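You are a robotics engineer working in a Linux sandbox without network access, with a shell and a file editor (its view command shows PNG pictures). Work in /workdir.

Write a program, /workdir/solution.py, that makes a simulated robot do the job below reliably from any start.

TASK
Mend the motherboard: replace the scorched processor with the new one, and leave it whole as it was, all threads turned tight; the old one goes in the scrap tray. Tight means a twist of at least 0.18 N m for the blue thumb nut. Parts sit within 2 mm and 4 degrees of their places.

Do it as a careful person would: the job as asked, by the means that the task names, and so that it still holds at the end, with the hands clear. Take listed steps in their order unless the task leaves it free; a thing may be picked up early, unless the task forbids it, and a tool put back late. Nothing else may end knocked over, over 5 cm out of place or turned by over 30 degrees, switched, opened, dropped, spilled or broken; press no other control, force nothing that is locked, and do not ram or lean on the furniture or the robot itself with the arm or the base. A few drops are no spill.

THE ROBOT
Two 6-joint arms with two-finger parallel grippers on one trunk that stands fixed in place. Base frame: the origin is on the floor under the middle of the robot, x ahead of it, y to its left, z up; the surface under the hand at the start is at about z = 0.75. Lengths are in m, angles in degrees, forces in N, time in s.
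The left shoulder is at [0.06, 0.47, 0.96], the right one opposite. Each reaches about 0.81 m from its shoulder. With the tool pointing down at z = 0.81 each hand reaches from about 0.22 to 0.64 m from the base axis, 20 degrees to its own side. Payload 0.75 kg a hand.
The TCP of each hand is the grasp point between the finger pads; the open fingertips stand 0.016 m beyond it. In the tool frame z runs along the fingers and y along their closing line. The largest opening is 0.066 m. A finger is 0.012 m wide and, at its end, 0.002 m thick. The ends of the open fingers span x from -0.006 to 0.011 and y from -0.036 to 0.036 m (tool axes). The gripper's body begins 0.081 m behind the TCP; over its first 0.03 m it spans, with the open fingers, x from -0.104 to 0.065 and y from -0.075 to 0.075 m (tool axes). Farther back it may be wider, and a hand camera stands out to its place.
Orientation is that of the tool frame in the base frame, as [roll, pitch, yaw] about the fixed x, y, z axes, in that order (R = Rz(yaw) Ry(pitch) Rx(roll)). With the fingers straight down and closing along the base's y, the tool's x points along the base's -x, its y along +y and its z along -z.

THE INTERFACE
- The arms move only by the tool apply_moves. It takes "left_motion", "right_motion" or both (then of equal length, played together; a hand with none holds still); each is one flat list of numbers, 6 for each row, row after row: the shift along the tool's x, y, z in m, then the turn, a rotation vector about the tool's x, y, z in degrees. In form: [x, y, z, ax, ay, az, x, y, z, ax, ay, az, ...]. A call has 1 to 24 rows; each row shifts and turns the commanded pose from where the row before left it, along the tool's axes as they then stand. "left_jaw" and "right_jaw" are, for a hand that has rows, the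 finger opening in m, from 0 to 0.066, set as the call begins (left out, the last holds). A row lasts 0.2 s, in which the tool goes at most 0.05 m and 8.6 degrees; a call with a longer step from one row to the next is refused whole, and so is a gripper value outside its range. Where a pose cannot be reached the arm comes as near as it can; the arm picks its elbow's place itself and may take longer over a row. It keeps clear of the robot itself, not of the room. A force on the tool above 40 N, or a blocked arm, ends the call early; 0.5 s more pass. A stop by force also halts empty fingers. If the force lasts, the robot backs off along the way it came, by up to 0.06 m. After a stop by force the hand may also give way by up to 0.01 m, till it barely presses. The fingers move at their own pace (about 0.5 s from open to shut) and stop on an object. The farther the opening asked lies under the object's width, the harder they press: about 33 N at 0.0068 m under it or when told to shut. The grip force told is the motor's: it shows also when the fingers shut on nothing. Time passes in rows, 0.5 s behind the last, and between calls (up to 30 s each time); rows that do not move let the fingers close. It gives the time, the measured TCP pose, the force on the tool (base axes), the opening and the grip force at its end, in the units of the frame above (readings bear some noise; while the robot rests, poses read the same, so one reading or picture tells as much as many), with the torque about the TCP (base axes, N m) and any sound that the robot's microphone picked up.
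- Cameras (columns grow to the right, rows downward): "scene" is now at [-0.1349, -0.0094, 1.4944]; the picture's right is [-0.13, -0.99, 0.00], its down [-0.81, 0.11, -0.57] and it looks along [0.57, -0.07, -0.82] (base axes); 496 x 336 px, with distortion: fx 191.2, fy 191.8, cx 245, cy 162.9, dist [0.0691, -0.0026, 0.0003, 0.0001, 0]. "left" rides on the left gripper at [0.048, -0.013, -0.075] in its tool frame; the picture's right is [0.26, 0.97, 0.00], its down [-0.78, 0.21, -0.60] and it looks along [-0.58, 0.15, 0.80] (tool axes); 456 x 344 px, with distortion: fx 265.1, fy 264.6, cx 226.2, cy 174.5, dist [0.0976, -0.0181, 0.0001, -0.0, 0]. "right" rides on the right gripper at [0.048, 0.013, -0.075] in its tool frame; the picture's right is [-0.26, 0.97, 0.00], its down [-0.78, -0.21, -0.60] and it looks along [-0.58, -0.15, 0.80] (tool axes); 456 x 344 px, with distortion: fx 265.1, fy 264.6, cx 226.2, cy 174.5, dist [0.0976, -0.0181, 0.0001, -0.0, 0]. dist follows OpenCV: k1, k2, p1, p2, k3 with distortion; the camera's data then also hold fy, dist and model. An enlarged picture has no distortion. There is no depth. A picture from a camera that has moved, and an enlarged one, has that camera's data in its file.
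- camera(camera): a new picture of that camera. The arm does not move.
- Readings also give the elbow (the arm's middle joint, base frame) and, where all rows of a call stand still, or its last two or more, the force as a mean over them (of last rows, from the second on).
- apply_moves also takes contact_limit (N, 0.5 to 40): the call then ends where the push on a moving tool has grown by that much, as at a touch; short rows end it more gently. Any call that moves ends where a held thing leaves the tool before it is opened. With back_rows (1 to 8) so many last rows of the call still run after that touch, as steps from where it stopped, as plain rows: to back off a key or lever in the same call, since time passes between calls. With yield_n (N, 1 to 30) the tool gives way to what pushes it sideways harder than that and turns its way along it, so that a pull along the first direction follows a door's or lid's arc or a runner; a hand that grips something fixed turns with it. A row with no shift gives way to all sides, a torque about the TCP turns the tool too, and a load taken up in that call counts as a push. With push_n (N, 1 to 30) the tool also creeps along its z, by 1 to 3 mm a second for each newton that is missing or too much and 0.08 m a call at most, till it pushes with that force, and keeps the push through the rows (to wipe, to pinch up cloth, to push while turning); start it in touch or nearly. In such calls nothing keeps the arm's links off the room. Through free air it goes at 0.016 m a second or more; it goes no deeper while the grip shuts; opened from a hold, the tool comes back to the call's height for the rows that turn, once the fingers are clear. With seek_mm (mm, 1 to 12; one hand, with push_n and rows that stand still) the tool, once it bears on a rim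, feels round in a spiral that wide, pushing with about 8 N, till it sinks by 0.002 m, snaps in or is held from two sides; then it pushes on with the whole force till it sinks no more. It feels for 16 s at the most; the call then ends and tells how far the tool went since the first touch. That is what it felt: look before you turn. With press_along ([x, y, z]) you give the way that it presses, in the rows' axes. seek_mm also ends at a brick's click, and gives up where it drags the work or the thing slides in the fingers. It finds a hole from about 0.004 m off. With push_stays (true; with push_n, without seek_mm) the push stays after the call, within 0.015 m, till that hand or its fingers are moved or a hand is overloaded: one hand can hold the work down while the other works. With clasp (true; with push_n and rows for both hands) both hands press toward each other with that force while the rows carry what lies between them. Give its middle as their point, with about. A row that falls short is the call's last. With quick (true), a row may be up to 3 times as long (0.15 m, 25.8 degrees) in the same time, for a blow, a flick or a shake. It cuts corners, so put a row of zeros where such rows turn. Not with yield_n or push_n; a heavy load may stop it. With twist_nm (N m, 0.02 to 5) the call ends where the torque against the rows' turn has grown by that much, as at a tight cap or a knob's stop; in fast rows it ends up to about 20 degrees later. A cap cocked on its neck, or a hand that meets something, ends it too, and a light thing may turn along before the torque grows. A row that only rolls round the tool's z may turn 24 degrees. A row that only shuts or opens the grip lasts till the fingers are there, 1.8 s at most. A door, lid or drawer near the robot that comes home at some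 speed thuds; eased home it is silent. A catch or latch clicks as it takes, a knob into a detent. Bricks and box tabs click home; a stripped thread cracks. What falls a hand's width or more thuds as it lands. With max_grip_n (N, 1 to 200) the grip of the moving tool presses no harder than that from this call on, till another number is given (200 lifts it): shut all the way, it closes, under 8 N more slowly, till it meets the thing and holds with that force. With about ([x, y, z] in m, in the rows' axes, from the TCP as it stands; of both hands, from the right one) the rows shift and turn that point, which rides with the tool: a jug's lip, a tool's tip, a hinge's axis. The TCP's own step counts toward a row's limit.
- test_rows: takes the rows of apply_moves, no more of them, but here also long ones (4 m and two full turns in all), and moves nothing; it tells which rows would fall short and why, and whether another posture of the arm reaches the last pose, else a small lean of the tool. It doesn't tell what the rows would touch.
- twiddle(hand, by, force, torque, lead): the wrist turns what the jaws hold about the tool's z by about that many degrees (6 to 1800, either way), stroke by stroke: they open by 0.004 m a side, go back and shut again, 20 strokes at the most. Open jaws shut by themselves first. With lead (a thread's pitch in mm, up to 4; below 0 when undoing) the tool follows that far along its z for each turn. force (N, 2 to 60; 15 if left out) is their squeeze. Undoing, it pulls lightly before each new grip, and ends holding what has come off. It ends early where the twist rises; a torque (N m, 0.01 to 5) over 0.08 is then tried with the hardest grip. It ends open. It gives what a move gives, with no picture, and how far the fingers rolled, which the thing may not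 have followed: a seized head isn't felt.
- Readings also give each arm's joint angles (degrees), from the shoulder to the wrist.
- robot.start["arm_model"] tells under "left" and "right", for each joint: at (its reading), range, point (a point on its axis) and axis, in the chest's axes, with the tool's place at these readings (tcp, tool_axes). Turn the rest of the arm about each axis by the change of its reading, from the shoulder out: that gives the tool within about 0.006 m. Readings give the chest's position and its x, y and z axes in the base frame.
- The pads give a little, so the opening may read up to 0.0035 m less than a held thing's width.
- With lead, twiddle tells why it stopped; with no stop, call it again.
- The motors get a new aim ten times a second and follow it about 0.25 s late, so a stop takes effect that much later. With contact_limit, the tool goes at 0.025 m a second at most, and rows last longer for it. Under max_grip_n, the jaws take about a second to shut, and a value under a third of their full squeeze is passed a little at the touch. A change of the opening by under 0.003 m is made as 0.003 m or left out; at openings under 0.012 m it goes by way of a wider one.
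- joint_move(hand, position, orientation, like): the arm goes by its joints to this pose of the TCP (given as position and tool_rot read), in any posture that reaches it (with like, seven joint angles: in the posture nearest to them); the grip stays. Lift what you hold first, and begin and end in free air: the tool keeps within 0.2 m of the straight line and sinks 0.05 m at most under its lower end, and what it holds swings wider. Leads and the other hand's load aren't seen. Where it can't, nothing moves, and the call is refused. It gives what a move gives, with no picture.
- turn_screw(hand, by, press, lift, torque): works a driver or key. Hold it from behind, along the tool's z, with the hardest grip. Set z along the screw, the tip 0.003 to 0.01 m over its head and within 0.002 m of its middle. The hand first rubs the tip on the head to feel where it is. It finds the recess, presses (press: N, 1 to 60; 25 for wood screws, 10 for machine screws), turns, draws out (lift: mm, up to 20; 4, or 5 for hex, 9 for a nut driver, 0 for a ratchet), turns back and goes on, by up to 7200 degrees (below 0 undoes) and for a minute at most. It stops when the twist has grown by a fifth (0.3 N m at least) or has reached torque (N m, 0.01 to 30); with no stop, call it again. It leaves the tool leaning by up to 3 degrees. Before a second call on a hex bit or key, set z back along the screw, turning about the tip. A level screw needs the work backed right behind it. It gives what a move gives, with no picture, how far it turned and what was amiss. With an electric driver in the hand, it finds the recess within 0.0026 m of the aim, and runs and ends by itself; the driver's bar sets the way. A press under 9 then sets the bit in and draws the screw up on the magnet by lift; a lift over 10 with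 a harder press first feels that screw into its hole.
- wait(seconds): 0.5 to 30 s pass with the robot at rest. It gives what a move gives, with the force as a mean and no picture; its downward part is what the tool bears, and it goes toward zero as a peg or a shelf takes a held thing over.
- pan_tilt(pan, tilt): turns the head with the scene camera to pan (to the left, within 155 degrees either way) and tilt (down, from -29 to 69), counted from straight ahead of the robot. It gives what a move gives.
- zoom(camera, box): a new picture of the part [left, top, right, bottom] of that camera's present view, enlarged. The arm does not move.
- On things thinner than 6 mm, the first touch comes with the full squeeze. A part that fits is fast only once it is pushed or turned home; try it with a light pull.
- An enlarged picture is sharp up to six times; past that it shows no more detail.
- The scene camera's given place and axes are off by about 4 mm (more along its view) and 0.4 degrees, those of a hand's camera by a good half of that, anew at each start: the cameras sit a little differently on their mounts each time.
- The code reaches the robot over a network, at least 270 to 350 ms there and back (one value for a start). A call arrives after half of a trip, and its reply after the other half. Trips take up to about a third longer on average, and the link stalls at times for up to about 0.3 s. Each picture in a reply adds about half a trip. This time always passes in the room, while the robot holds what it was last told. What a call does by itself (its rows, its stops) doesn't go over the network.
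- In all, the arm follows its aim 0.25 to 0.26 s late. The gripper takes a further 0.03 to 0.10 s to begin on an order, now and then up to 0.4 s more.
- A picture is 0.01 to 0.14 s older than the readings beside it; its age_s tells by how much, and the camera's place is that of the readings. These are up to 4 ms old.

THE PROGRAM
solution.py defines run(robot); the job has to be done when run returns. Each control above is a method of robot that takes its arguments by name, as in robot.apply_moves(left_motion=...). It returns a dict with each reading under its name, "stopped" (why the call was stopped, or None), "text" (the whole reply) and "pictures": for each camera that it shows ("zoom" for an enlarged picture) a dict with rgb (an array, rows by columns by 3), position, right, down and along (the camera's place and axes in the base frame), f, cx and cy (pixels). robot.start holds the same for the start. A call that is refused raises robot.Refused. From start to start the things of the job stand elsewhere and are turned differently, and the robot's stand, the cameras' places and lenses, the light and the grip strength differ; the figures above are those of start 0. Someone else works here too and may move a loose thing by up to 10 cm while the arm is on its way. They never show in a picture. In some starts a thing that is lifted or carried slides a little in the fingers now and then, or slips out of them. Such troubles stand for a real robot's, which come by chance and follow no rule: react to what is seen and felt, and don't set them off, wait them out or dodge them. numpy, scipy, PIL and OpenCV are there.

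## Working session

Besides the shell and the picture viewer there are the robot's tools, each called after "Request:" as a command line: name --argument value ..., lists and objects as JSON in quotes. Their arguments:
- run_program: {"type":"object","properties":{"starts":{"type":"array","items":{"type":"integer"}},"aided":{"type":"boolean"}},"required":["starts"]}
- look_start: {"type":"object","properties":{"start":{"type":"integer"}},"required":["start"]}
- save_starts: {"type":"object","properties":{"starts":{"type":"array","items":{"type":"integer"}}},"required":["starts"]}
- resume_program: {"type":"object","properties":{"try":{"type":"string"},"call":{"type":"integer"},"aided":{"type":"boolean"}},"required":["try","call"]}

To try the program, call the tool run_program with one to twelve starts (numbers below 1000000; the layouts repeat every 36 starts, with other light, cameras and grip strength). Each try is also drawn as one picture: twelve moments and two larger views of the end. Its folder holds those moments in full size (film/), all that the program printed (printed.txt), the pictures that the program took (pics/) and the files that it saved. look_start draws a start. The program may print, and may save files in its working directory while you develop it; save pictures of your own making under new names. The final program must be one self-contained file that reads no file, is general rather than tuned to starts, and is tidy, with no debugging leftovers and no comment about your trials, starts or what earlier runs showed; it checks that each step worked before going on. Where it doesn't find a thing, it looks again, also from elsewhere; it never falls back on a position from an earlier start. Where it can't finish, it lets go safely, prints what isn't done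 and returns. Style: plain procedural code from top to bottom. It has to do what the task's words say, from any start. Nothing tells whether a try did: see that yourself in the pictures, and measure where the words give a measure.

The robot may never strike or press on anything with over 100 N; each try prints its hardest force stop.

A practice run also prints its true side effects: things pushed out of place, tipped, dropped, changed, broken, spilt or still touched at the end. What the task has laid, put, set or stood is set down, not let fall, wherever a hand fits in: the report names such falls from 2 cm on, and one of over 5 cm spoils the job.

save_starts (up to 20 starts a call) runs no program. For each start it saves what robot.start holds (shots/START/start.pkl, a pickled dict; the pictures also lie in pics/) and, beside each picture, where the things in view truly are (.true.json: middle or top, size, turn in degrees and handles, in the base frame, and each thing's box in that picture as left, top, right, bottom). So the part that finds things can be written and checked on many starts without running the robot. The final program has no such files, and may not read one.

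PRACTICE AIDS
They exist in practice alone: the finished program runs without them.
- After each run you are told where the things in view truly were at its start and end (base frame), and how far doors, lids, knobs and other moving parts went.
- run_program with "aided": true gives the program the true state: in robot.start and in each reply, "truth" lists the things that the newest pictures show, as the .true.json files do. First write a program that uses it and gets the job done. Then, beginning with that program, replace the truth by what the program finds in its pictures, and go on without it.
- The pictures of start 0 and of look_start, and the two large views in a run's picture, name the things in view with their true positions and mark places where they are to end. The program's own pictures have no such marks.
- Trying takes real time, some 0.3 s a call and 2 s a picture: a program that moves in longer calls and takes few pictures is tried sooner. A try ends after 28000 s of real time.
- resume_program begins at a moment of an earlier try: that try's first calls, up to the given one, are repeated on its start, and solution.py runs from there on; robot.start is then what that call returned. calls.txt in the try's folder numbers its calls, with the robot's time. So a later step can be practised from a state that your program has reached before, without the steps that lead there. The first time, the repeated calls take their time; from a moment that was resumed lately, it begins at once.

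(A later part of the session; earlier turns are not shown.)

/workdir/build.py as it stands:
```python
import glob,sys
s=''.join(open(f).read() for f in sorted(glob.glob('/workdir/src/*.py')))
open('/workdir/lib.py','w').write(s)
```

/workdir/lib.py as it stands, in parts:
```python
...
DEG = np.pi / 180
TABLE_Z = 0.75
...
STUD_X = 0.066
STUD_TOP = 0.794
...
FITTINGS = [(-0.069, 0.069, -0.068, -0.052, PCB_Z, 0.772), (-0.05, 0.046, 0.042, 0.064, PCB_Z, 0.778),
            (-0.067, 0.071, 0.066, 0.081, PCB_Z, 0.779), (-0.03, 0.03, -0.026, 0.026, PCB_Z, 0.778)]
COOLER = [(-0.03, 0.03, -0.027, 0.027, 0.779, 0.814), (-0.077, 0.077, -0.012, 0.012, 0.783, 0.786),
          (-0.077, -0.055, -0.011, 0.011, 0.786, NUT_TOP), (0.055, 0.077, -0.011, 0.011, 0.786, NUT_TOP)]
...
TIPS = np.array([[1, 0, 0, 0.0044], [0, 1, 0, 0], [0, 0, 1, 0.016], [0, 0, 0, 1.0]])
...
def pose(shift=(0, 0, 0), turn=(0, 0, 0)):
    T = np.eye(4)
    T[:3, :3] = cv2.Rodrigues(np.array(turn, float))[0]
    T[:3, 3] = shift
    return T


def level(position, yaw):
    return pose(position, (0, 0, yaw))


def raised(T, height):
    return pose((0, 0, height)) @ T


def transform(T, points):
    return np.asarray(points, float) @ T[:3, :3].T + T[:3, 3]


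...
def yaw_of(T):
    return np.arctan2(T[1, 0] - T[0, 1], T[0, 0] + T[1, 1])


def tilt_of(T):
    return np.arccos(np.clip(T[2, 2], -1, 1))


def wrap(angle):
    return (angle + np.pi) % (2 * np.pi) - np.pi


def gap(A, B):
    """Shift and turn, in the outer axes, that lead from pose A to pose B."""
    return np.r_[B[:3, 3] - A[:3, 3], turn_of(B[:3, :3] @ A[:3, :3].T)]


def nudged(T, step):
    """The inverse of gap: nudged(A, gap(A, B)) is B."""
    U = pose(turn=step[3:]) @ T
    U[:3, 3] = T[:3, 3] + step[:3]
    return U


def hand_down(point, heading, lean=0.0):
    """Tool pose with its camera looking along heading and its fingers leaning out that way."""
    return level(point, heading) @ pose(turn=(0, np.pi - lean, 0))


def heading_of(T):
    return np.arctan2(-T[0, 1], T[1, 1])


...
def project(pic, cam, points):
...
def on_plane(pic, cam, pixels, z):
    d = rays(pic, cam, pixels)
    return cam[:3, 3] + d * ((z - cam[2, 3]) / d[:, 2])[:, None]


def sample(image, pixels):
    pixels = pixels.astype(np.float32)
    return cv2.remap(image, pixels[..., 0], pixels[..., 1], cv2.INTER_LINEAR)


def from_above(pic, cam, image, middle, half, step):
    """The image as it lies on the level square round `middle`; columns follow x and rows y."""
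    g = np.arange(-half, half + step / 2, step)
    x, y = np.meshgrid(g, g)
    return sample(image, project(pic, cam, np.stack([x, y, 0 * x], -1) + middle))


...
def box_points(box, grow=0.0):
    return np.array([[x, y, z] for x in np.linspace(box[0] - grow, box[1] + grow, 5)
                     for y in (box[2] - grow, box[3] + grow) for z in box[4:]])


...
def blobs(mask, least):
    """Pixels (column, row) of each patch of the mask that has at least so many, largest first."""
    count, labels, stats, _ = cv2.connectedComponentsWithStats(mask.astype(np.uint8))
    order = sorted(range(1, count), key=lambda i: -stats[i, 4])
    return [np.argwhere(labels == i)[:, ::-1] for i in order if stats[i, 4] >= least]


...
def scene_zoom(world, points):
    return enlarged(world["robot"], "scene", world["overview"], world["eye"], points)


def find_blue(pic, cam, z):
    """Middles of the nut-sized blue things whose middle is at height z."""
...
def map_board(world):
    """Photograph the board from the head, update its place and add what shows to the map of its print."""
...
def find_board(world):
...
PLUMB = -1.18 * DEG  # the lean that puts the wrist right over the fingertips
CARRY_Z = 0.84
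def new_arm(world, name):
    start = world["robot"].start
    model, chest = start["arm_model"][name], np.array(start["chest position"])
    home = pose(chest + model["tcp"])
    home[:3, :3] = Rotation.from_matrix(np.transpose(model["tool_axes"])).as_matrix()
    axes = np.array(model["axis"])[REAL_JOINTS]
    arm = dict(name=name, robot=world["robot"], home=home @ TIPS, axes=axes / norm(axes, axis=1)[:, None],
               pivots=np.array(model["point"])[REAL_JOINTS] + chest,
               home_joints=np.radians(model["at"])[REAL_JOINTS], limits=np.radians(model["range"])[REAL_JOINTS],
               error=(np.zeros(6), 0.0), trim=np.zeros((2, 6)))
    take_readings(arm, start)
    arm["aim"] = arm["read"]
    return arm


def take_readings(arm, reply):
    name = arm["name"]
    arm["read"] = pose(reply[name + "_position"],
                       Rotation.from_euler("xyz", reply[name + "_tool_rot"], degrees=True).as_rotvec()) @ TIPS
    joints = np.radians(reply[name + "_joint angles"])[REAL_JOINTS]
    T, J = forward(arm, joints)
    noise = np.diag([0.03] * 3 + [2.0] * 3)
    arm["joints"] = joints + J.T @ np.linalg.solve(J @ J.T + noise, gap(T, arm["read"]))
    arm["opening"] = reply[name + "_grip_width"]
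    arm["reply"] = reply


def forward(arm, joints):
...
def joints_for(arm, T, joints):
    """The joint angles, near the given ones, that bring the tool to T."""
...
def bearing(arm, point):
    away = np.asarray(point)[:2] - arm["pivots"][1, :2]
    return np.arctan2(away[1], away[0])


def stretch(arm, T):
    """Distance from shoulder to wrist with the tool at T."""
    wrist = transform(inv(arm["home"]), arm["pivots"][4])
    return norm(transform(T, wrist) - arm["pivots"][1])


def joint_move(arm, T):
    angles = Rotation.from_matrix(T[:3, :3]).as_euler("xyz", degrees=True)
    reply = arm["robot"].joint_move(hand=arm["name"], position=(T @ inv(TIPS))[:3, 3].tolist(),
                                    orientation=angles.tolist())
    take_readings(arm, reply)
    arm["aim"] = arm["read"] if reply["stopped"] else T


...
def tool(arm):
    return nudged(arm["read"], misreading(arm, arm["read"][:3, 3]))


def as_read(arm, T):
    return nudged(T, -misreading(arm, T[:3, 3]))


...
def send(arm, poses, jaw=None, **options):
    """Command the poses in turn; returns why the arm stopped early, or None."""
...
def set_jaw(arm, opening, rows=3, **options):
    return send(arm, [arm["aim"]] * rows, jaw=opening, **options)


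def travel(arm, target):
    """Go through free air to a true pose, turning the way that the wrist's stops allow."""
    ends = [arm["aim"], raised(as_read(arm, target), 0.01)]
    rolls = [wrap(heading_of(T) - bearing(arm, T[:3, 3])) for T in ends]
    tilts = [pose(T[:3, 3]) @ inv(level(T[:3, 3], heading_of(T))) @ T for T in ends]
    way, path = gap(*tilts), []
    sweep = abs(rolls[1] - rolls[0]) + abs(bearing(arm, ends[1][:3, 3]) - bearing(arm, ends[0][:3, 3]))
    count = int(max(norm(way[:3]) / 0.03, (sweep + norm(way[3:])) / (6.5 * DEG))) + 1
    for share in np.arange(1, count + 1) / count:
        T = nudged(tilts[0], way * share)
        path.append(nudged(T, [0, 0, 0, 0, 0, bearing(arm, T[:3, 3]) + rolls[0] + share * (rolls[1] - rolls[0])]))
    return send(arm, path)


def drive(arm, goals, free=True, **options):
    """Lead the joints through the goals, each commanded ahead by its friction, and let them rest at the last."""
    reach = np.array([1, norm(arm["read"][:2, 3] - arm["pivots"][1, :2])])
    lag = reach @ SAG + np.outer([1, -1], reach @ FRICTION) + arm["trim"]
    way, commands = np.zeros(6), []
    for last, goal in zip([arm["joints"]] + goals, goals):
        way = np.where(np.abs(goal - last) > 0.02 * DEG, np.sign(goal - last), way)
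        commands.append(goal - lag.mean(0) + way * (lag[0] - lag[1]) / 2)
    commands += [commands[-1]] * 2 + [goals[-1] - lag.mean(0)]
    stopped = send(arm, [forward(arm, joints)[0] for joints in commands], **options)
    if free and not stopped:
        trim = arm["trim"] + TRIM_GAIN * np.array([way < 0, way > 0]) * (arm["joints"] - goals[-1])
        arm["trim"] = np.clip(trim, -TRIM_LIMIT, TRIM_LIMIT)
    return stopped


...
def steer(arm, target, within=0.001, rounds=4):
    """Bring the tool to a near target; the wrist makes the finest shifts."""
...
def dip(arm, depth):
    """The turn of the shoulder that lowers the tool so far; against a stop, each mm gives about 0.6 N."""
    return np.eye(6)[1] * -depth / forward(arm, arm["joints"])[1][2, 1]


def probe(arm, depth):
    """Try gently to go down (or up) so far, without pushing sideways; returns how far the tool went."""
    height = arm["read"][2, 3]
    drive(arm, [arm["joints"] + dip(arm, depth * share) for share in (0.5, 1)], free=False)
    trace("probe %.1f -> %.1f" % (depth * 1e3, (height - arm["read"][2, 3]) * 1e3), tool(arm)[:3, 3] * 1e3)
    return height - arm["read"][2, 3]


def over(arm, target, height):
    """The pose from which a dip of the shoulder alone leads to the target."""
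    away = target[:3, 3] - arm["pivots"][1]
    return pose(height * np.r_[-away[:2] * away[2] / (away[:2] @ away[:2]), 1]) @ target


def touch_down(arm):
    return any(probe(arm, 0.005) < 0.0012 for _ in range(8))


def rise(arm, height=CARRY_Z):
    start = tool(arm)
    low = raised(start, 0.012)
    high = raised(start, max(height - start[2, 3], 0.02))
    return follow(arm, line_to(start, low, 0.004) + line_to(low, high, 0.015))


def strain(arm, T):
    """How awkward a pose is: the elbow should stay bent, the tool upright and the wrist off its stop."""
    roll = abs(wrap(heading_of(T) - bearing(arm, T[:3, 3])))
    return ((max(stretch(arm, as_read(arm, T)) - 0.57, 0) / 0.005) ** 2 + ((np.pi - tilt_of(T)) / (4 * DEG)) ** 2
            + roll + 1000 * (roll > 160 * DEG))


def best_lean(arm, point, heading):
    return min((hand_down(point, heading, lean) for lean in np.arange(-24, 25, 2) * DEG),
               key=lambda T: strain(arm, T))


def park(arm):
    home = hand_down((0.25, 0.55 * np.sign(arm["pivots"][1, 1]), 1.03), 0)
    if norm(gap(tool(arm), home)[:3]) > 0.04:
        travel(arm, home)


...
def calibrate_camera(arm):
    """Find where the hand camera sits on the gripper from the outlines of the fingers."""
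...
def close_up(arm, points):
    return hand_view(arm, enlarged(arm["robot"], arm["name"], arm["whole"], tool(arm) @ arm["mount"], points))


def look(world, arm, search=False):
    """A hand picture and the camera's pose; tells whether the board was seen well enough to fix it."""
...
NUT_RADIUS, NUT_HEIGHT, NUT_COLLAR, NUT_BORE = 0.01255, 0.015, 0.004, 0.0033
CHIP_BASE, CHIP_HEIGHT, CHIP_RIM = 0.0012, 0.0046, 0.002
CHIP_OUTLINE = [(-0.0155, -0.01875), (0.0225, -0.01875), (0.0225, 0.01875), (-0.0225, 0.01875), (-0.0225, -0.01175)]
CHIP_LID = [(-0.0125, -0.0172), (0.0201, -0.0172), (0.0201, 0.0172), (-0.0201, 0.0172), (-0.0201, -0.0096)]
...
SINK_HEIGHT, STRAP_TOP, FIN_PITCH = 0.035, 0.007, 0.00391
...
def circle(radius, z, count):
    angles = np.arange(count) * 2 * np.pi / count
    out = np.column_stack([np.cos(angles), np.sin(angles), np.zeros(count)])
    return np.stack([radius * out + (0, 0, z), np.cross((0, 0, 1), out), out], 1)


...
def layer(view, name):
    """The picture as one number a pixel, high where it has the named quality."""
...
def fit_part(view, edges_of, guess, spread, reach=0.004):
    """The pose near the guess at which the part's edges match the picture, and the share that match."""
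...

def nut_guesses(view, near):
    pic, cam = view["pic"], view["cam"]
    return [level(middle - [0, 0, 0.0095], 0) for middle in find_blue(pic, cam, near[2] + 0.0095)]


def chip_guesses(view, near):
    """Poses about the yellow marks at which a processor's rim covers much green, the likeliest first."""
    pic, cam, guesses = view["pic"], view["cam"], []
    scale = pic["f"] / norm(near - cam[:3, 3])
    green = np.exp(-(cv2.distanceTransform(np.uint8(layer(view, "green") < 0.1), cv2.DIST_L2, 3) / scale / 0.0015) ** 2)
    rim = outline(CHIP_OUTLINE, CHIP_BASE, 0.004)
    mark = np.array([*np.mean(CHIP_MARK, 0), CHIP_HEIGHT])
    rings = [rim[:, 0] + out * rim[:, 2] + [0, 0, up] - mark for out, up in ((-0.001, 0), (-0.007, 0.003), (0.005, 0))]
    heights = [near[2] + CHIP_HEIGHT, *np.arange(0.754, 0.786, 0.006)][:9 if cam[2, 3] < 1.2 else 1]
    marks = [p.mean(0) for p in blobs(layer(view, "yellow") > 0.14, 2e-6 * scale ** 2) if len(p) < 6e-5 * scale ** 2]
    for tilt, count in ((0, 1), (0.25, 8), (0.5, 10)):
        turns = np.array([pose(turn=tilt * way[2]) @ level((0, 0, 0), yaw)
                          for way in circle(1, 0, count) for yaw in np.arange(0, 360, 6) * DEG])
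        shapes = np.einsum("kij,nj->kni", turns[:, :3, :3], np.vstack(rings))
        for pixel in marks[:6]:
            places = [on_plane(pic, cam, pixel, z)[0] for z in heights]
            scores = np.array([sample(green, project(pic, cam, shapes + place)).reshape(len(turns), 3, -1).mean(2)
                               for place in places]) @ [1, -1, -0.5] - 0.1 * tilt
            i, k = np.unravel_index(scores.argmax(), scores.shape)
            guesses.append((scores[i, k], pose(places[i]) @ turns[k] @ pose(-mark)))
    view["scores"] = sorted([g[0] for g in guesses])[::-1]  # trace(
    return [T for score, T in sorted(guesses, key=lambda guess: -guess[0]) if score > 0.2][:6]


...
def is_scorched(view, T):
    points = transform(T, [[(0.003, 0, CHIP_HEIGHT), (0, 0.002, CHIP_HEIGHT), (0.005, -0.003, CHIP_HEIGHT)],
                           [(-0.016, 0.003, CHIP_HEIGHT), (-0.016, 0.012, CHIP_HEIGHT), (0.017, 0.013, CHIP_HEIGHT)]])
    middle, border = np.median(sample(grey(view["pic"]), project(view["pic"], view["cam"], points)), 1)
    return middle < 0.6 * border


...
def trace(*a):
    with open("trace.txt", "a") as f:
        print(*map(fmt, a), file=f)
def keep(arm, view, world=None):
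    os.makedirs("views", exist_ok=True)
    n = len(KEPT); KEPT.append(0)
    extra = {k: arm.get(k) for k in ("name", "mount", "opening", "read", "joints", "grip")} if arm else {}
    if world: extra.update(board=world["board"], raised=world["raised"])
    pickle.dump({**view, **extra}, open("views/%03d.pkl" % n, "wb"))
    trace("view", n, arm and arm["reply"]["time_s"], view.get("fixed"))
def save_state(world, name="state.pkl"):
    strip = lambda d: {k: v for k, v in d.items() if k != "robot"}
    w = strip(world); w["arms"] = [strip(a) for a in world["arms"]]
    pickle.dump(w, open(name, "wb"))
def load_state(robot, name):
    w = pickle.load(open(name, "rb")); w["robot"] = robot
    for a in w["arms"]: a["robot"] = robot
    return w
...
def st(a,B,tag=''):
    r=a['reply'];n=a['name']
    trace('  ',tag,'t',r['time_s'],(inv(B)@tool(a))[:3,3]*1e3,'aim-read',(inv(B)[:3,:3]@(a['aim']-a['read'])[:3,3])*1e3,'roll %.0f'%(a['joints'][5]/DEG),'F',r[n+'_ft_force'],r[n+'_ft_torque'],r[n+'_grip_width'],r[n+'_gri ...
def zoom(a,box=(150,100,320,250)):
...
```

View /workdir/pics/m1.png

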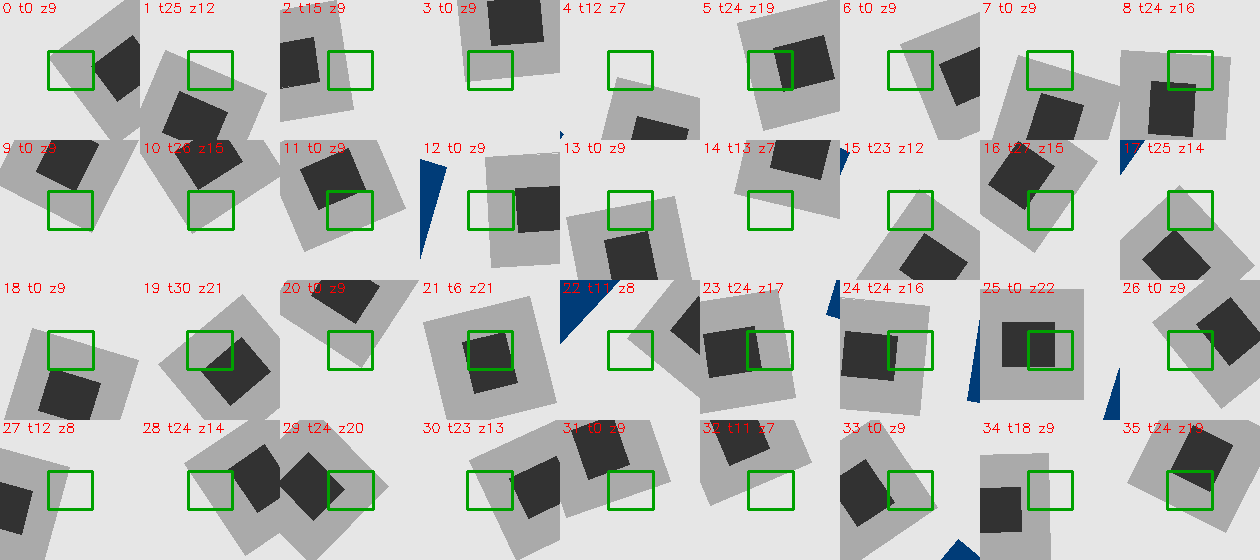

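```bash
cd /workdir; python3 - <<'E'
s=open('src/d_things.py').read()
s=s.replace('''    marks = [p.mean(0) for p in blobs(layer(view, "yellow") > 0.14, 2e-6 * scale ** 2) if len(p) < 6e-5 * scale ** 2]
''','''    nearby = cv2.blur(np.float32(layer(view, "green") > 0.2), (int(0.04 * scale),) * 2)
    marks = [p.mean(0) for p in blobs(layer(view, "yellow") > 0.14, 2e-6 * scale ** 2) if len(p) < 6e-5 * scale ** 2]
    marks.sort(key=lambda pixel: -nearby[int(pixel[1]), int(pixel[0])])
''').replace("marks[:6]","marks[:5]").replace("if score > 0.2]","if score > 0.13]")
s=s.replace("0.0012, 0.0046, 0.002","0.0011, 0.0047, 0.002").replace("-0.0155, -0.01875","-0.0157, -0.01875").replace("-0.01175","-0.01195")
a=s.index('def nut_guesses');b=s.index('def chip_guesses')
s=s[:a]+'''def nut_guesses(view, near):
    middles = find_blue(view["pic"], view["cam"], near[2] + 0.0095)
    return [level(middle - [0, 0, 0.0095], 0) for middle in sorted(middles, key=lambda middle: norm(middle - near))]


'''+s[b:]
s+='''

# depth: height of the fingertips in a grip; widths: the opening in a grip across the part's y and x.
NUT = dict(edges=nut_edges, guesses=nut_guesses, box=(-0.0125, 0.0125, -0.0125, 0.0125, 0, NUT_HEIGHT),
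           depth=0.002, widths=(0.0245, 0.0245), alike=DEG, match=0.6)
CHIP = dict(edges=chip_edges, guesses=chip_guesses, box=(-0.0225, 0.0225, -0.019, 0.019, 0, CHIP_HEIGHT),
            depth=-0.001, widths=(0.036, 0.0435), alike=2 * np.pi, match=0.5)
SINK = dict(edges=sink_edges, guesses=sink_guesses, box=(-0.077, 0.077, -0.027, 0.027, 0, SINK_HEIGHT),
            depth=0.013, widths=(0.0535, 0.0594), alike=np.pi, match=0.55)


def facing_like(thing, T, yaw):
    """Of the poses in which the thing looks as at T, the one whose turn is nearest to yaw."""
    return T @ level((0, 0, 0), round(wrap(yaw - yaw_of(T)) / thing["alike"]) * thing["alike"])


def is_other(world, thing, view, T):
    """Whether what shows at T is the thing's twin."""
    eye, twin = view["cam"][:3, 3], thing.get("twin")
    if thing["box"] == CHIP["box"]:
        return is_scorched(view, T) != thing["scorched"]
    if twin is None:
        return False
    sight = T[:3, 3] - eye
    return norm(np.cross(world["things"][twin]["pose"][:3, 3] - eye, sight)) < 0.015 * norm(sight)
'''
open('src/d_things.py','w').write(s)

s=open('src/c_arm.py').read()
s=s.replace('''def joint_move(arm, T):
    angles = Rotation.from_matrix(T[:3, :3]).as_euler("xyz", degrees=True)
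    reply = arm["robot"].joint_move(hand=arm["name"], position=(T @ inv(TIPS))[:3, 3].tolist(),
                                    orientation=angles.tolist())
    take_readings(arm, reply)
    arm["aim"] = arm["read"] if reply["stopped"] else T
''','''def anchor(arm):
    """Rows count from the commanded pose, which is known again after a move by the joints."""
    T = raised(arm["aim"], 0.004)
    angles = Rotation.from_matrix(T[:3, :3]).as_euler("xyz", degrees=True)
    try:
        take_readings(arm, arm["robot"].joint_move(hand=arm["name"], position=(T @ inv(TIPS))[:3, 3].tolist(),
                                                   orientation=angles.tolist()))
    except arm["robot"].Refused:
        return
    arm["adrift"] = bool(arm["reply"]["stopped"])
    arm["aim"] = arm["read"] if arm["adrift"] else T
''')
s=s.replace("trim=np.zeros((2, 6)))","trim=np.zeros((2, 6)), adrift=True)")
s=s.replace('''            arm["aim"] = arm["read"]
            return arm["reply"]["stopped"]''','''            arm.update(aim=arm["read"], adrift=True)
            return arm["reply"]["stopped"]''')
s=s.replace('''    arm["reply"] = reply
''','''    arm["reply"] = reply
    odd(reply)  # trace(
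''')
s=s.replace('''    ends = [arm["aim"], raised(as_read(arm, target), 0.01)]
''','''    if arm["adrift"]:
        anchor(arm)
    arm["trim"] = arm["trim"] / 2
    ends = [arm["aim"], raised(as_read(arm, target), 0.003 + 0.06 * distance(arm, target[:3, 3]) ** 2)]
''')
s=s.replace('''def stretch(arm''','''def distance(arm, points):
    return norm(np.asarray(points)[..., :2] - arm["pivots"][1, :2], axis=-1)


def stretch(arm''')
s=s.replace('''np.array([1, norm(arm["read"][:2, 3] - arm["pivots"][1, :2])])''','''np.array([1, distance(arm, arm["read"][:3, 3])])''')
a=s.index('def strain');b=s.index('def park')
s=s[:a]+'''def strain(arm, T):
    """How awkward a pose is: the elbow should stay bent, the tool upright, the wrist off its stop,
    the camera clear of the robot's base and the gripper's body clear of the leaflet."""
    roll = abs(wrap(heading_of(T) - bearing(arm, T[:3, 3])))
    camera, nose = transform(T, [(0.044, 0, -0.09), (-0.108, 0, -0.1)])[:, 0]
    excess = [(stretch(arm, as_read(arm, T)) - 0.57) / 0.005, (np.pi - tilt_of(T)) / (5 * DEG),
              (0.235 - camera) / 0.005, (nose - 0.62) / 0.02, (roll - 150 * DEG) / DEG]
    return roll + (np.maximum(excess, 0) ** 2).sum()


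'''+s[b:]
s=s.replace('''    if norm(gap(tool(arm), home)[:3]) > 0.04:
        travel(arm, home)''','''    if tool(arm)[2, 3] < CARRY_Z - 0.015:
        rise(arm)
    if norm(gap(tool(arm), home)[:3]) > 0.04:
        travel(arm, home)''')
s=s.replace('''    high = raised(start, max(height - start[2, 3], 0.02))
''','''    high = raised(start, max(height - start[2, 3], 0.016))
''')
s+='''

def find_hand(world, arm):
    """Look at the board from above until the arm's true pose is known."""
    middle = world["board"][:3, 3]
    ahead = bearing(arm, middle)
    for height, turn in ((0.88, 0), (0.92, 0.4), (0.86, -0.4)):
        back = max(distance(arm, middle) - 0.53, 0.04)
        travel(arm, hand_down(middle + [-back * np.cos(ahead), -back * np.sin(ahead), height], ahead + turn))
        set_jaw(arm, 0.066, 1)
        if look(world, arm, True)["fixed"]:
            return
    raise RuntimeError("the %s hand cannot make out the board" % arm["name"])
'''
open('src/c_arm.py','w').write(s)
s=open('src/z_dev.py').read()
s+='''def odd(r):
    x=[l for l in r.get("text","").split("\\n") if l and not l.startswith(("left","right","time_s","chest","head pan"))]
    if x: trace("  NOTE", r.get("time_s"), " | ".join(x)[:300])
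'''
open('src/z_dev.py','w').write(s)
E
cat > src/e_handling.py <<'E'


# ---------------------------------------------------------------- the bench seen from the head

BENCH = (0.22, 0.66, -0.48, 0.48, TABLE_Z, TABLE_Z)
GRID_MIDDLE, GRID_HALF, GRID_STEP = np.array([0.44, 0, TABLE_Z]), 0.48, 0.004


def survey(world):
    """With the arms out of the way, note where the board and the tray are and where the mat is bare."""
    for arm in world["arms"]:
        park(arm)
    map_board(world)
    view = dict(pic=scene_zoom(world, box_points(BENCH)), cam=world["eye"])
    keep(None, view, world)
    reds = blobs(layer(view, "red") > 0.25, 200)
    if reds:
        corners = on_plane(view["pic"], view["cam"], reds[0], TABLE_Z + 0.015)
        world["tray"] = np.array([*cv2.minAreaRect(np.float32(corners[:, :2]))[0], TABLE_Z + 0.004])
    top = from_above(view["pic"], view["cam"], np.float32(view["pic"]["rgb"]), GRID_MIDDLE, GRID_HALF, GRID_STEP)
    places = GRID_MIDDLE[:2] - GRID_HALF + GRID_STEP * np.dstack(np.indices(top.shape[:2])[::-1])
    inside = ((places > [BENCH[0], BENCH[2]]) & (places < [0.6, BENCH[3]])).all(2)
    light, tint = top[..., 2], (top[..., 2] - top[..., 0]) / (top[..., 2] + 30)
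    usual = np.percentile(tint[inside], 60)
    bare = inside & (light > 0.62 * np.median(light[inside])) & (tint > 0.55 * usual) & (tint < usual + 0.15)
    on_board = np.abs(transform(inv(world["board"]), np.dstack([places, light * 0]))[..., :2] - [0, -0.005]) < [0.11, 0.1]
    bare = cv2.medianBlur(np.uint8(bare & ~on_board.all(2)), 3)
    world.update(places=places, room=cv2.distanceTransform(bare, cv2.DIST_L2, 5) * GRID_STEP)


def free_spot(world, thing, grip, arms):
    """A pose on the bare mat at which the first arm can set the thing down and all the arms reach it."""
    places, room, long = world["places"], world["room"], thing["box"] == SINK["box"]
    cost = 10 * norm(places - thing["pose"][:2, 3], axis=2) + (np.maximum(0.285 - places[..., 0], 0) / 0.015) ** 2
    for arm in arms:
        cost += (np.maximum(np.abs(distance(arm, places) - 0.41) - 0.14, 0) / 0.015) ** 2
    if thing["box"] != CHIP["box"]:
        cost += 5 * np.all([distance(arm, places) < 0.66 for arm in world["arms"]], 0)
    options = []
    for yaw in np.arange(0, 360, 15) * DEG:
        spare = room - thing["box"][3] - 0.022
        for end in (-0.07, 0.07) * long:
            shift = np.round(end * np.array([np.sin(yaw), np.cos(yaw)]) / GRID_STEP).astype(int)
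            spare = np.minimum(spare, np.roll(room, shift, (0, 1)) - 0.028)
        total = cost + (np.maximum(0.02 - spare, 0) / 0.012) ** 2 + (np.minimum(spare, 0) / 0.002) ** 2
        T = level([*places.reshape(-1, 2)[total.argmin()], TABLE_Z], yaw)
        options.append((total.min() + strain(arms[0], T @ grip), T))
    trace("spot", *min(options, key=lambda option: option[0]))
    return min(options, key=lambda option: option[0])[1]


def sightings(world, thing):
    """Where the head sees something like the thing: round its last place first, then all over the bench."""
    middles = [(x, y) for x in (0.5, 0.32) for y in (0.3, 0.1, -0.1, -0.3)]
    for x, y in [thing["pose"][:2, 3]] + middles:
        for arm in world["arms"]:
            park(arm)
        area = box_points((x - 0.13, x + 0.13, y - 0.15, y + 0.15, TABLE_Z, TABLE_Z))
        view = dict(pic=scene_zoom(world, area), cam=world["eye"], hidden=0)
        keep(None, view, world)
        yield from [T for T in thing["guesses"](view, np.array([x, y, TABLE_Z + 0.008]))
                    if not is_other(world, thing, view, T)]


# ---------------------------------------------------------------- picking and placing

LEANS = [PLUMB, *(s * lean * DEG for lean in range(4, 27, 3) for s in (1, -1))]


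def nearer_arm(world, point):
    return min(world["arms"], key=lambda arm: distance(arm, point))


def best_fit(world, thing, view, guesses, spread):
    fits = [fit_part(view, thing["edges"], guess, spread) for guess in guesses]
    fits = [fit for fit in fits if fit[1] > thing["match"] and not is_other(world, thing, view, fit[0])]
    return max(fits, key=lambda fit: fit[1], default=(None, 0.0))


def see(world, arm, thing, view=None):
    """Update the thing's pose from a hand picture, enlarged unless one is given; False if it does not show."""
    guess, spread = thing["pose"], [0.006, 0.006, 0.006, 0.15, 0.15, 0.15]
    view = view or close_up(arm, transform(guess, box_points(thing["box"], 0.007)))
    T, share = best_fit(world, thing, view, [guess], spread)
    if share < 0.8:
        guesses = [facing_like(thing, U, yaw_of(guess)) for U in thing["guesses"](view, guess[:3, 3])]
        T, share = max((T, share), best_fit(world, thing, view, guesses[:4], spread), key=lambda fit: fit[1])
    keep(arm, view, world)
    trace("see", thing["name"], share, *([] if T is None else [T, "board", inv(world["board"]) @ T, "hand", (inv(tool(arm)) @ T)[:3, 3] * 1e3]))
    if T is not None:
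        thing["pose"] = T
    return T is not None


def crowding(view, thing):
    """For a grip across the thing's y and x, how much of the fingers' room is taken by something dark."""
    shares, image = [], layer(view, "grey")
    for turn, half in ((0, thing["box"][3]), (np.pi / 2, thing["box"][1])):
        zone = [[(x, s * (half + y), 0.008) for x in np.linspace(-0.01, 0.01, 9) for y in np.linspace(0.002, 0.014, 7)]
                for s in (-1, 1)]
        pixels = project(view["pic"], view["cam"], transform(thing["pose"] @ level((0, 0, 0), turn), zone))
        dark = sample(image, pixels) < 0.68 * np.median(image[view["hidden"] == 0])
        shares.append(dark.mean())
    trace("crowding", *shares)
    return np.array(shares) - min(shares)


def hover(world, thing, turn=0.0):
    """Bring the nearer hand over the thing's last known place and look for the thing from there."""
    point = thing["pose"][:3, 3]
    arm = nearer_arm(world, point)
    ahead, back = bearing(arm, point), max(distance(arm, point) - 0.55, 0.01)
    for other in world["arms"]:
        if other is not arm:
            park(other)
    travel(arm, hand_down([*point[:2] - back * np.array([np.cos(ahead), np.sin(ahead)]), CARRY_Z], ahead + turn))
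    set_jaw(arm, 0.066, 1)
    view = look(world, arm)
    if not see(world, arm, thing, view):
        return False
    on_holder = thing["box"] == CHIP["box"] and not is_on_board(world, thing["pose"])
    thing["crowding"] = crowding(view, thing) * on_holder
    return True


def is_on_board(world, T):
    return (np.abs((inv(world["board"]) @ T)[:2, 3]) < [0.1, 0.09]).all()


def find(world, thing):
    if thing["known"] and hover(world, thing):
        return
    tried = []
    for T in sightings(world, thing):
        if T[0, 3] > 0.24 and all(norm(T[:2, 3] - place) > 0.03 for place in tried):
            tried.append(T[:2, 3])
            thing.update(pose=facing_like(thing, T, yaw_of(thing["pose"])), known=True, failed=np.zeros(2))
            if hover(world, thing) or hover(world, thing, 100 * DEG):
                return
    raise RuntimeError("the %s was not found" % thing["name"])


def grip_on(thing, side, lean):
    """The tool's pose in the thing's frame, with the camera looking along one of its four sides."""
    return hand_down((0, 0, thing["depth"] + 0.004 * abs(lean)), side * np.pi / 2, lean)


def plan_grip(world, thing, target=None):
    """The cost, arm, side and lean of the best grip on the thing that also suits the target, if one is given."""
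    ends, options = [T for T in (thing["pose"], target) if T is not None], []
    in_socket = thing["box"] == CHIP["box"] and any(norm((T - world["board"])[:2, 3]) < 0.008 for T in ends)
    for arm in world["arms"]:
        for side in range(0, 4, 1 + in_socket):
            for lean in LEANS:
                cost = max(strain(arm, T @ grip_on(thing, side, lean)) for T in ends) + (lean / (8 * DEG)) ** 2
                cost += 300 * thing["crowding"][side % 2] + 60 * (thing["failed"] - thing["failed"].min())[side % 2]
                options.append((cost, arm, side, lean))
    return min(options, key=lambda option: option[0])


def check_hold(world, arm, thing):
    """Whether the thing is in the fingers; measures how it lies there."""
    if np.abs(arm["opening"] - np.array(thing["widths"])).min() > 0.005:
        return False
    thing["pose"] = tool(arm) @ inv(arm["grip"])
    if see(world, arm, thing):
        arm["grip"] = inv(thing["pose"]) @ tool(arm)
    return True


def pick(world, arm, thing, side, lean):
    """Take the thing and lift it; False if it is not where it was or does not come along."""
    grip, clear = grip_on(thing, side, lean), thing["box"][5] - thing["depth"] + 0.012
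    trace("PICK", thing["name"], arm["name"], side, lean / DEG)
    grasp = thing["pose"] @ grip
    travel(arm, raised(grasp, CARRY_Z - grasp[2, 3]))
    set_jaw(arm, min(thing["widths"][side % 2] + 0.011, 0.066), 1)
    for height in (clear + 0.012, clear):
        steer(arm, thing["pose"] @ pose((0, 0, height)) @ grip, 0.002, 2)
        expected = thing["pose"]
        if height == clear:
            look(world, arm)
        if not see(world, arm, thing) or norm(gap(expected, thing["pose"])[:3]) > 0.015:
            return False
    steer(arm, thing["pose"] @ pose((0, 0, clear - 0.006)) @ grip, 0.001, 2)
    grasp = thing["pose"] @ grip
    if thing["depth"] < 0:
        steer(arm, over(arm, grasp, 0.004), 0.001, 3)
        for _ in range(3):
            left = tool(arm)[2, 3] - grasp[2, 3]
            if left < 0.0005 or probe(arm, left + 0.001) < 0.0004:
                break
    else:
        steer(arm, grasp, 0.001, 3)
    if not see(world, arm, thing) or norm(gap(tool(arm), thing["pose"] @ grip)[:3]) > 0.0045:
        thing["failed"][side % 2] += 1
        return False
    set_jaw(arm, 0)
    arm["grip"] = inv(thing["pose"]) @ tool(arm)
    st(arm, world["board"], "shut")  # trace(
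    rise(arm)
    return check_hold(world, arm, thing)


def let_go(arm):
    probe(arm, 0)
    set_jaw(arm, min(arm["opening"] + 0.01, 0.066))


def carry(world, arm, thing, target, height):
    """Bring the held thing to this height over the target; False if it is lost on the way."""
    T = target @ arm["grip"]
    travel(arm, raised(T, CARRY_Z - T[2, 3]))
    if not arm["reply"]["stopped"]:
        steer(arm, raised(T, height + 0.012), 0.003, 1)
    look(world, arm)
    if check_hold(world, arm, thing):
        steer(arm, raised(target, height) @ arm["grip"], 0.002, 3)
        return True
    thing["pose"] = level([*tool(arm)[:2, 3], TABLE_Z + 0.01], yaw_of(thing["pose"]))
    return False


def set_down(world, arm, thing, target):
    """Set the held thing on a level surface; True if it was still held when it touched."""
    trace("SET DOWN", thing["name"], target)
    if not carry(world, arm, thing, target, 0.009):
        return False
    touch_down(arm)
    held = check_hold(world, arm, thing)
    let_go(arm)
    rise(arm)
    thing["failed"] = np.zeros(2)
    return held


def land(world, arm, thing, target):
    """Lower the held thing lightly until it rests, aiming through the target; False if it is lost."""
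    steer(arm, over(arm, target @ arm["grip"], 0.0045), 0.0004, 6)
    probe(arm, tool(arm)[2, 3] - (target @ arm["grip"])[2, 3] + 0.005)
    look(world, arm)
    return check_hold(world, arm, thing)


def aims_round(target):
    return [pose(shift) @ target for shift in [(0, 0, 0)] * 2 + list(circle(0.0012, 0, 5)[:, 0])]


def insert(world, arm, thing, seat, entry):
    """Fit the held thing into its seat, whose guides begin `entry` above it; it stays held if it will not go in."""
    trace("INSERT", thing["name"])
    if not carry(world, arm, thing, seat, entry + 0.008):
        return False
    look(world, arm)
    for target in aims_round(raised(seat, entry - 0.001)):
        if not land(world, arm, thing, target):
            return False
        if thing["pose"][2, 3] < seat[2, 3] + entry - 0.002:
            steer(arm, raised(seat, 0.001) @ arm["grip"], 0.002, 1)
            touch_down(arm)
            if check_hold(world, arm, thing) and thing["pose"][2, 3] < seat[2, 3] + 0.45 * entry:
                let_go(arm)
                rise(arm, seat[2, 3] + thing["box"][5] + 0.01)
                look(world, arm)
                return see(world, arm, thing) and is_seated(thing, seat)
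        steer(arm, raised(tool(arm), seat[2, 3] + entry + 0.004 - thing["pose"][2, 3]), 0.001, 1)
    rise(arm)
    return False


def is_seated(thing, seat):
    miss = gap(thing["pose"], seat)
    return norm(miss[:2]) < 0.002 and miss[2] < 0.0017 and norm(miss[3:]) < 3 * DEG


def holds(arm):
    return arm["reply"][arm["name"] + "_grip_force"] > 5 and arm["opening"] > 0.003


def put_aside(world, arm, thing, *others):
    """Set the held thing on the mat, where this arm and the others reach it."""
    return set_down(world, arm, thing, free_spot(world, thing, arm["grip"], [arm, *others]))


def bring(world, thing, goal, finish):
    """Take the thing to the pose goal() and call finish(arm, pose) there, until that succeeds.

    Where no one grip suits both ends, the thing is set on the mat in between.
    """
    for _ in range(9):
        survey(world)
        find(world, thing)
        target = goal()
        cost, arm, side, lean = plan_grip(world, thing, target)
        easiest = plan_grip(world, thing)
        taker = nearer_arm(world, target[:3, 3])
        needed = min(strain(taker, target @ grip_on(thing, s, x)) + (x / (8 * DEG)) ** 2 for s in (0, 2) for x in LEANS)
        direct = cost < max(easiest[0], needed) + 25
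        trace("BRING", thing["name"], cost, easiest[0], needed, direct)
        if not direct:
            arm, side, lean = easiest[1:]
        for other in world["arms"]:
            if other is not arm:
                park(other)
        if pick(world, arm, thing, side, lean) and direct and finish(arm, target):
            return
        if holds(arm):
            put_aside(world, arm, thing, taker)
    raise RuntimeError("the %s could not be brought to its place" % thing["name"])
E
cat > src/f_nuts.py <<'E'


# ---------------------------------------------------------------- the thumb nuts

NUT_SEAT, NUT_GRASP, NUT_OPEN, PITCH = 0.786, 0.792, 0.033, 0.001
TWIST_ENOUGH, TWIST_MOST = 0.23, 0.38


def stud(world, nut, z):
    return transform(world["board"], (nut["end"] * STUD_X, 0, z))


def stroke_plan(arm, point, leans=LEANS):
    """The lean for turning a nut at this point, and how far to either side the hand can then turn."""
    plans = []
    for lean in leans:
        half = 0.0
        while half < 145 * DEG and all(stretch(arm, as_read(arm, hand_down(point, bearing(arm, point) + s * half, lean)))
                                       < 0.589 for s in (-1, 1)):
            half += 5 * DEG
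        plans.append((lean, half))
    return max(plans, key=lambda plan: plan[1] - 1.5 * abs(plan[0]))


def swing(arm, axis, angle, climb=0.0, press=0.0, **options):
    """Turn the hand about the upright through `axis`; returns how far it turned."""
    start, before = tool(arm), wrap(heading_of(tool(arm)) - bearing(arm, axis))
    step = (20 if tilt_of(start) > 176 * DEG else 7) * DEG
    count, goals = int(abs(angle) / step) + 1, [arm["joints"]]
    for share in np.arange(1, count + 1) / count:
        T = level(axis + [0, 0, climb * share], angle * share) @ pose(-axis) @ start
        goals.append(joints_for(arm, as_read(arm, T), goals[-1]))
    drive(arm, [q + dip(arm, press) for q in goals[1:]], free=False, quick=True, **options)
    return wrap(heading_of(tool(arm)) - bearing(arm, axis)) - before


def take_nut(world, arm, point, roll, lean):
    """Shut the fingers on the nut on a stud, with the hand turned by `roll` from straight ahead."""
    ahead = bearing(arm, point)
    if holds(arm):
        probe(arm, 0)
    set_jaw(arm, NUT_OPEN, 2)
    if arm["adrift"] or norm(tool(arm)[:3, 3] - point) > 0.008:
        if tool(arm)[2, 3] < CARRY_Z - 0.015:
            rise(arm)
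        travel(arm, hand_down([*point[:2], CARRY_Z], ahead + roll, lean))
        look(world, arm)
        steer(arm, hand_down(point + [0, 0, 0.022], ahead + roll, lean), 0.001)
    else:
        swing(arm, point, roll - wrap(heading_of(tool(arm)) - ahead))
    look(world, arm)
    steer(arm, hand_down(point, ahead + roll, lean), 0.0009)
    set_jaw(arm, 0)
    st(arm, world["board"], "shut")  # trace(
    return abs(arm["opening"] - NUT["widths"][0]) < 0.003


def unscrew(world, nut):
    """Undo a nut and set it on the mat."""
    survey(world)
    point = stud(world, nut, NUT_GRASP)
    arm = nearer_arm(world, point)
    lean, half = stroke_plan(arm, point)
    trace("UNSCREW", arm["name"], lean / DEG, half / DEG, distance(arm, point))
    turned = 0.0
    while take_nut(world, arm, point, -half, lean):
        if turned > 12 * 2 * np.pi:
            raise RuntimeError("a thumb nut does not come off")
        turned += max(swing(arm, point, 2 * half, PITCH * half / np.pi), 20 * DEG)
        st(arm, world["board"], "turned %.0f" % (turned / DEG))  # trace(
        arm["grip"] = inv(level(point, heading_of(tool(arm)))) @ tool(arm)
        if turned > 4 * 2 * np.pi and probe(arm, -0.007) < -0.002:
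            break
    rise(arm)
    if check_hold(world, arm, nut):
        put_aside(world, arm, nut)


def start_nut(world, arm, nut):
    """Set the held nut on its stud and turn it until the thread holds it."""
    top = stud(world, nut, STUD_TOP)
    arm["grip"] = level((0, 0, 0), -heading_of(arm["grip"])) @ arm["grip"]
    half = stroke_plan(arm, top, [np.arcsin(arm["grip"][0, 2])])[1]
    target = level(top - [0, 0, 0.0007], bearing(arm, top) + half)
    trace("START NUT", half / DEG)
    if half < 20 * DEG or not carry(world, arm, nut, target, 0.009):
        return False
    look(world, arm)
    if not land(world, arm, nut, target @ pose((0, 0.004, 0))):
        return False
    on_top = transform(arm["read"] @ inv(arm["grip"]), (0, 0, 0))[2]
    for aim in aims_round(target):
        probe(arm, -0.004)
        if not land(world, arm, nut, aim):
            return False
        trace("sunk", (on_top - (arm["read"] @ inv(arm["grip"]))[2, 3]) * 1e3)
        if (arm["read"] @ inv(arm["grip"]))[2, 3] < on_top - 0.001:
            turned = swing(arm, top, -2 * half, -PITCH * half / np.pi, 0.004, twist_nm=0.15)
            st(arm, world["board"], "started %.0f" % (turned / DEG))  # trace(
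            if probe(arm, -0.007) > -0.002:
                return holds(arm)
            swing(arm, top, -turned)
    rise(arm)
    return False


def tighten(arm, point):
    """Turn on in small steps until the fingers slip; returns the twist that the nut bore."""
    twists = [0.0]
    while len(twists) < 9 and min(twists[-2:]) < TWIST_MOST:
        turn = level(as_read(arm, pose(point))[:3, 3], -2.5 * DEG) @ pose(-as_read(arm, pose(point))[:3, 3])
        send(arm, [nudged(arm["aim"], gap(arm["read"], turn @ arm["read"]))])
        twists.append(arm["reply"][arm["name"] + "_ft_torque"][2])
    trace("twists", twists)
    return sorted(twists)[-2]


def run_down(world, arm, nut):
    """Turn a nut down its thread until it is tight; True if it then sits on the strap."""
    point = stud(world, nut, NUT_GRASP)
    lean, half = stroke_plan(arm, point)
    for _ in range(int(10 * np.pi / half) + 4):
        if not take_nut(world, arm, point, half, lean):
            return False
        turned = swing(arm, point, -2 * half, -PITCH * half / np.pi, twist_nm=0.13)
        st(arm, world["board"], "turned %.0f" % (turned / DEG))  # trace(
        if arm["reply"]["stopped"] and take_nut(world, arm, point - [0, 0, 0.002], 10 * DEG, lean):
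            if tighten(arm, point) > TWIST_ENOUGH:
                let_go(arm)
                look(world, arm)
                nut["pose"] = level(stud(world, nut, NUT_SEAT), 0)
                return see(world, arm, nut) and nut["pose"][2, 3] < NUT_SEAT + 0.002
    raise RuntimeError("a thumb nut does not get tight")


def screw_on(world, nut):
    for _ in range(7):
        survey(world)
        point = stud(world, nut, NUT_GRASP)
        arm = nearer_arm(world, point)
        find(world, nut)
        place = nut["pose"][:3, 3]
        if norm(place[:2] - point[:2]) < 0.004:
            unscrew(world, nut)
            continue
        taker = arm if distance(arm, place) < 0.58 else nearer_arm(world, place)
        lean = stroke_plan(taker, point if taker is arm else place)[0]
        nut["pose"] = min((facing_like(nut, nut["pose"], yaw) for yaw in np.arange(0, 360, 15) * DEG),
                          key=lambda T: strain(taker, T @ grip_on(nut, 0, lean)))
        for other in world["arms"]:
            if other is not taker:
                park(other)
        if pick(world, taker, nut, 0, lean) and taker is arm and start_nut(world, arm, nut):
            if run_down(world, arm, nut):
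                return
        elif holds(taker):
            put_aside(world, taker, nut, arm)
    raise RuntimeError("a thumb nut could not be screwed on")
E
cat > src/g_job.py <<'E'


# ---------------------------------------------------------------- the job

CHIP_SEAT, SINK_SEAT = 0.7744, 0.779


def get_ready(world):
    for arm, side in zip(world["arms"], (1, -1)):
        for place in ((0.33, 0.4 * side, 0.93), (0.3, 0.3 * side, 0.9), (0.36, 0.5 * side, 0.95)):
            travel(arm, hand_down(place, 0))
            if calibrate_camera(arm):
                break
        park(arm)
    find_board(world)
    for arm in world["arms"]:
        find_hand(world, arm)
        park(arm)
    parts = dict(near=dict(NUT, name="first thumb nut", end=-1, twin="far", at=(-STUD_X, 0, NUT_SEAT)),
                 far=dict(NUT, name="second thumb nut", end=1, twin="near", at=(STUD_X, 0, NUT_SEAT)),
                 sink=dict(SINK, name="heat sink", at=(0, 0, SINK_SEAT)),
                 old=dict(CHIP, name="scorched processor", scorched=True, at=(0, 0, CHIP_SEAT)),
                 new=dict(CHIP, name="new processor", scorched=False, at=(-0.22, 0.03, TABLE_Z)))
    world["things"] = {key: dict(part, pose=world["board"] @ pose(part["at"]), known=key != "new", failed=np.zeros(2))
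                       for key, part in parts.items()}


def clear_off(world, thing):
    """Move the thing from the board to the mat, unless it lies there."""
    for _ in range(6):
        if not is_on_board(world, thing["pose"]) and thing["pose"][2, 3] < TABLE_Z + 0.007:
            return
        survey(world)
        find(world, thing)
        _, arm, side, lean = plan_grip(world, thing)
        for other in world["arms"]:
            if other is not arm:
                park(other)
        pick(world, arm, thing, side, lean)
        if holds(arm):
            put_aside(world, arm, thing)
    raise RuntimeError("the %s could not be taken off" % thing["name"])


def remove_nuts(world):
    for key in ("near", "far"):
        unscrew(world, world["things"][key])
        clear_off(world, world["things"][key])


def remove_sink(world):
    clear_off(world, world["things"]["sink"])
    world["raised"] = FITTINGS


def scrap_old(world):
    old = world["things"]["old"]

    def in_tray():
        arm = nearer_arm(world, world["tray"])
        return level(world["tray"], bearing(arm, world["tray"]))

    def lay_in(arm, target):
        if not set_down(world, arm, old, target):
            return False
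        survey(world)
        return norm(old["pose"][:2, 3] - world["tray"][:2]) < 0.028

    bring(world, old, in_tray, lay_in)


def fit(world, thing, height, entry):
    bring(world, thing, lambda: raised(world["board"], height), lambda arm, seat: insert(world, arm, thing, seat, entry))


def fit_new(world):
    fit(world, world["things"]["new"], CHIP_SEAT, 0.0035)


def fit_sink(world):
    fit(world, world["things"]["sink"], SINK_SEAT, 0.011)
    world["raised"] = FITTINGS + COOLER


def fit_nuts(world):
    for key in ("near", "far"):
        screw_on(world, world["things"][key])


STEPS = [(get_ready, "find the board"), (remove_nuts, "undo the thumb nuts"), (remove_sink, "take the heat sink off"),
         (scrap_old, "put the scorched processor in the tray"), (fit_new, "fit the new processor"),
         (fit_sink, "put the heat sink back"), (fit_nuts, "tighten the thumb nuts")]


def run(robot):
    world = dict(robot=robot)
    world["arms"] = [new_arm(world, name) for name in ("left", "right")]
    for done, (step, _) in enumerate(STEPS):
        try:
            step(world)
        except (RuntimeError, robot.Refused) as trouble:
            print("Stopped: %s. Not done: %s." % (trouble, "; ".join(words for _, words in STEPS[done:])))
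            break
    for arm in world["arms"]:
        if holds(arm):
            touch_down(arm)
            let_go(arm)
        park(arm)
E
cat >> src/z_dev.py <<'E'
def dev_run(robot, state=None, first=0, last=99):
    import traceback
    if state: world = load_state(robot, state)
    else:
        world = dict(robot=robot); world["arms"] = [new_arm(world, n) for n in ("left", "right")]
    if state:
        for t in world.get("things", {}).values():
            t.update(NUT if "nut" in t["name"] else SINK if "sink" in t["name"] else CHIP)
    for k, (step, words) in enumerate(STEPS):
        if first <= k <= last:
            save_state(world, "s%d.pkl" % k); trace("STEP", k, words, robot.wait(seconds=0.5)["time_s"])
            try: step(world)
            except Exception:
                trace(traceback.format_exc()); print("FAILED", words, traceback.format_exc().split("\n")[-2]); return
    for a in world["arms"]: park(a)
    save_state(world, "s%d.pkl" % (min(last, k) + 1)); trace("DONE")
E
python3 - <<'E'
s=open('/workdir/src/z_dev.py').read()
s=s.replace('pickle.dump({**view, **extra}','view = {k: v for k, v in view.items() if k in ("pic", "cam", "hidden", "drawn", "fixed", "board", "true")}\n    pickle.dump({**view, **extra}')
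open('/workdir/src/z_dev.py','w').write(s)
E
cat > solution.py <<'E'
import sys;sys.path.insert(0,'/workdir')
import lib
def run(robot): lib.dev_run(robot)
E
python3 build.py; python3 -m pyflakes lib.py; python3 -c "import lib"; df -h /workdir | tail -1
```

```text
/dev/vda        252G  2.1G   80G   3% /
python3.13: No module named pyflakes
```

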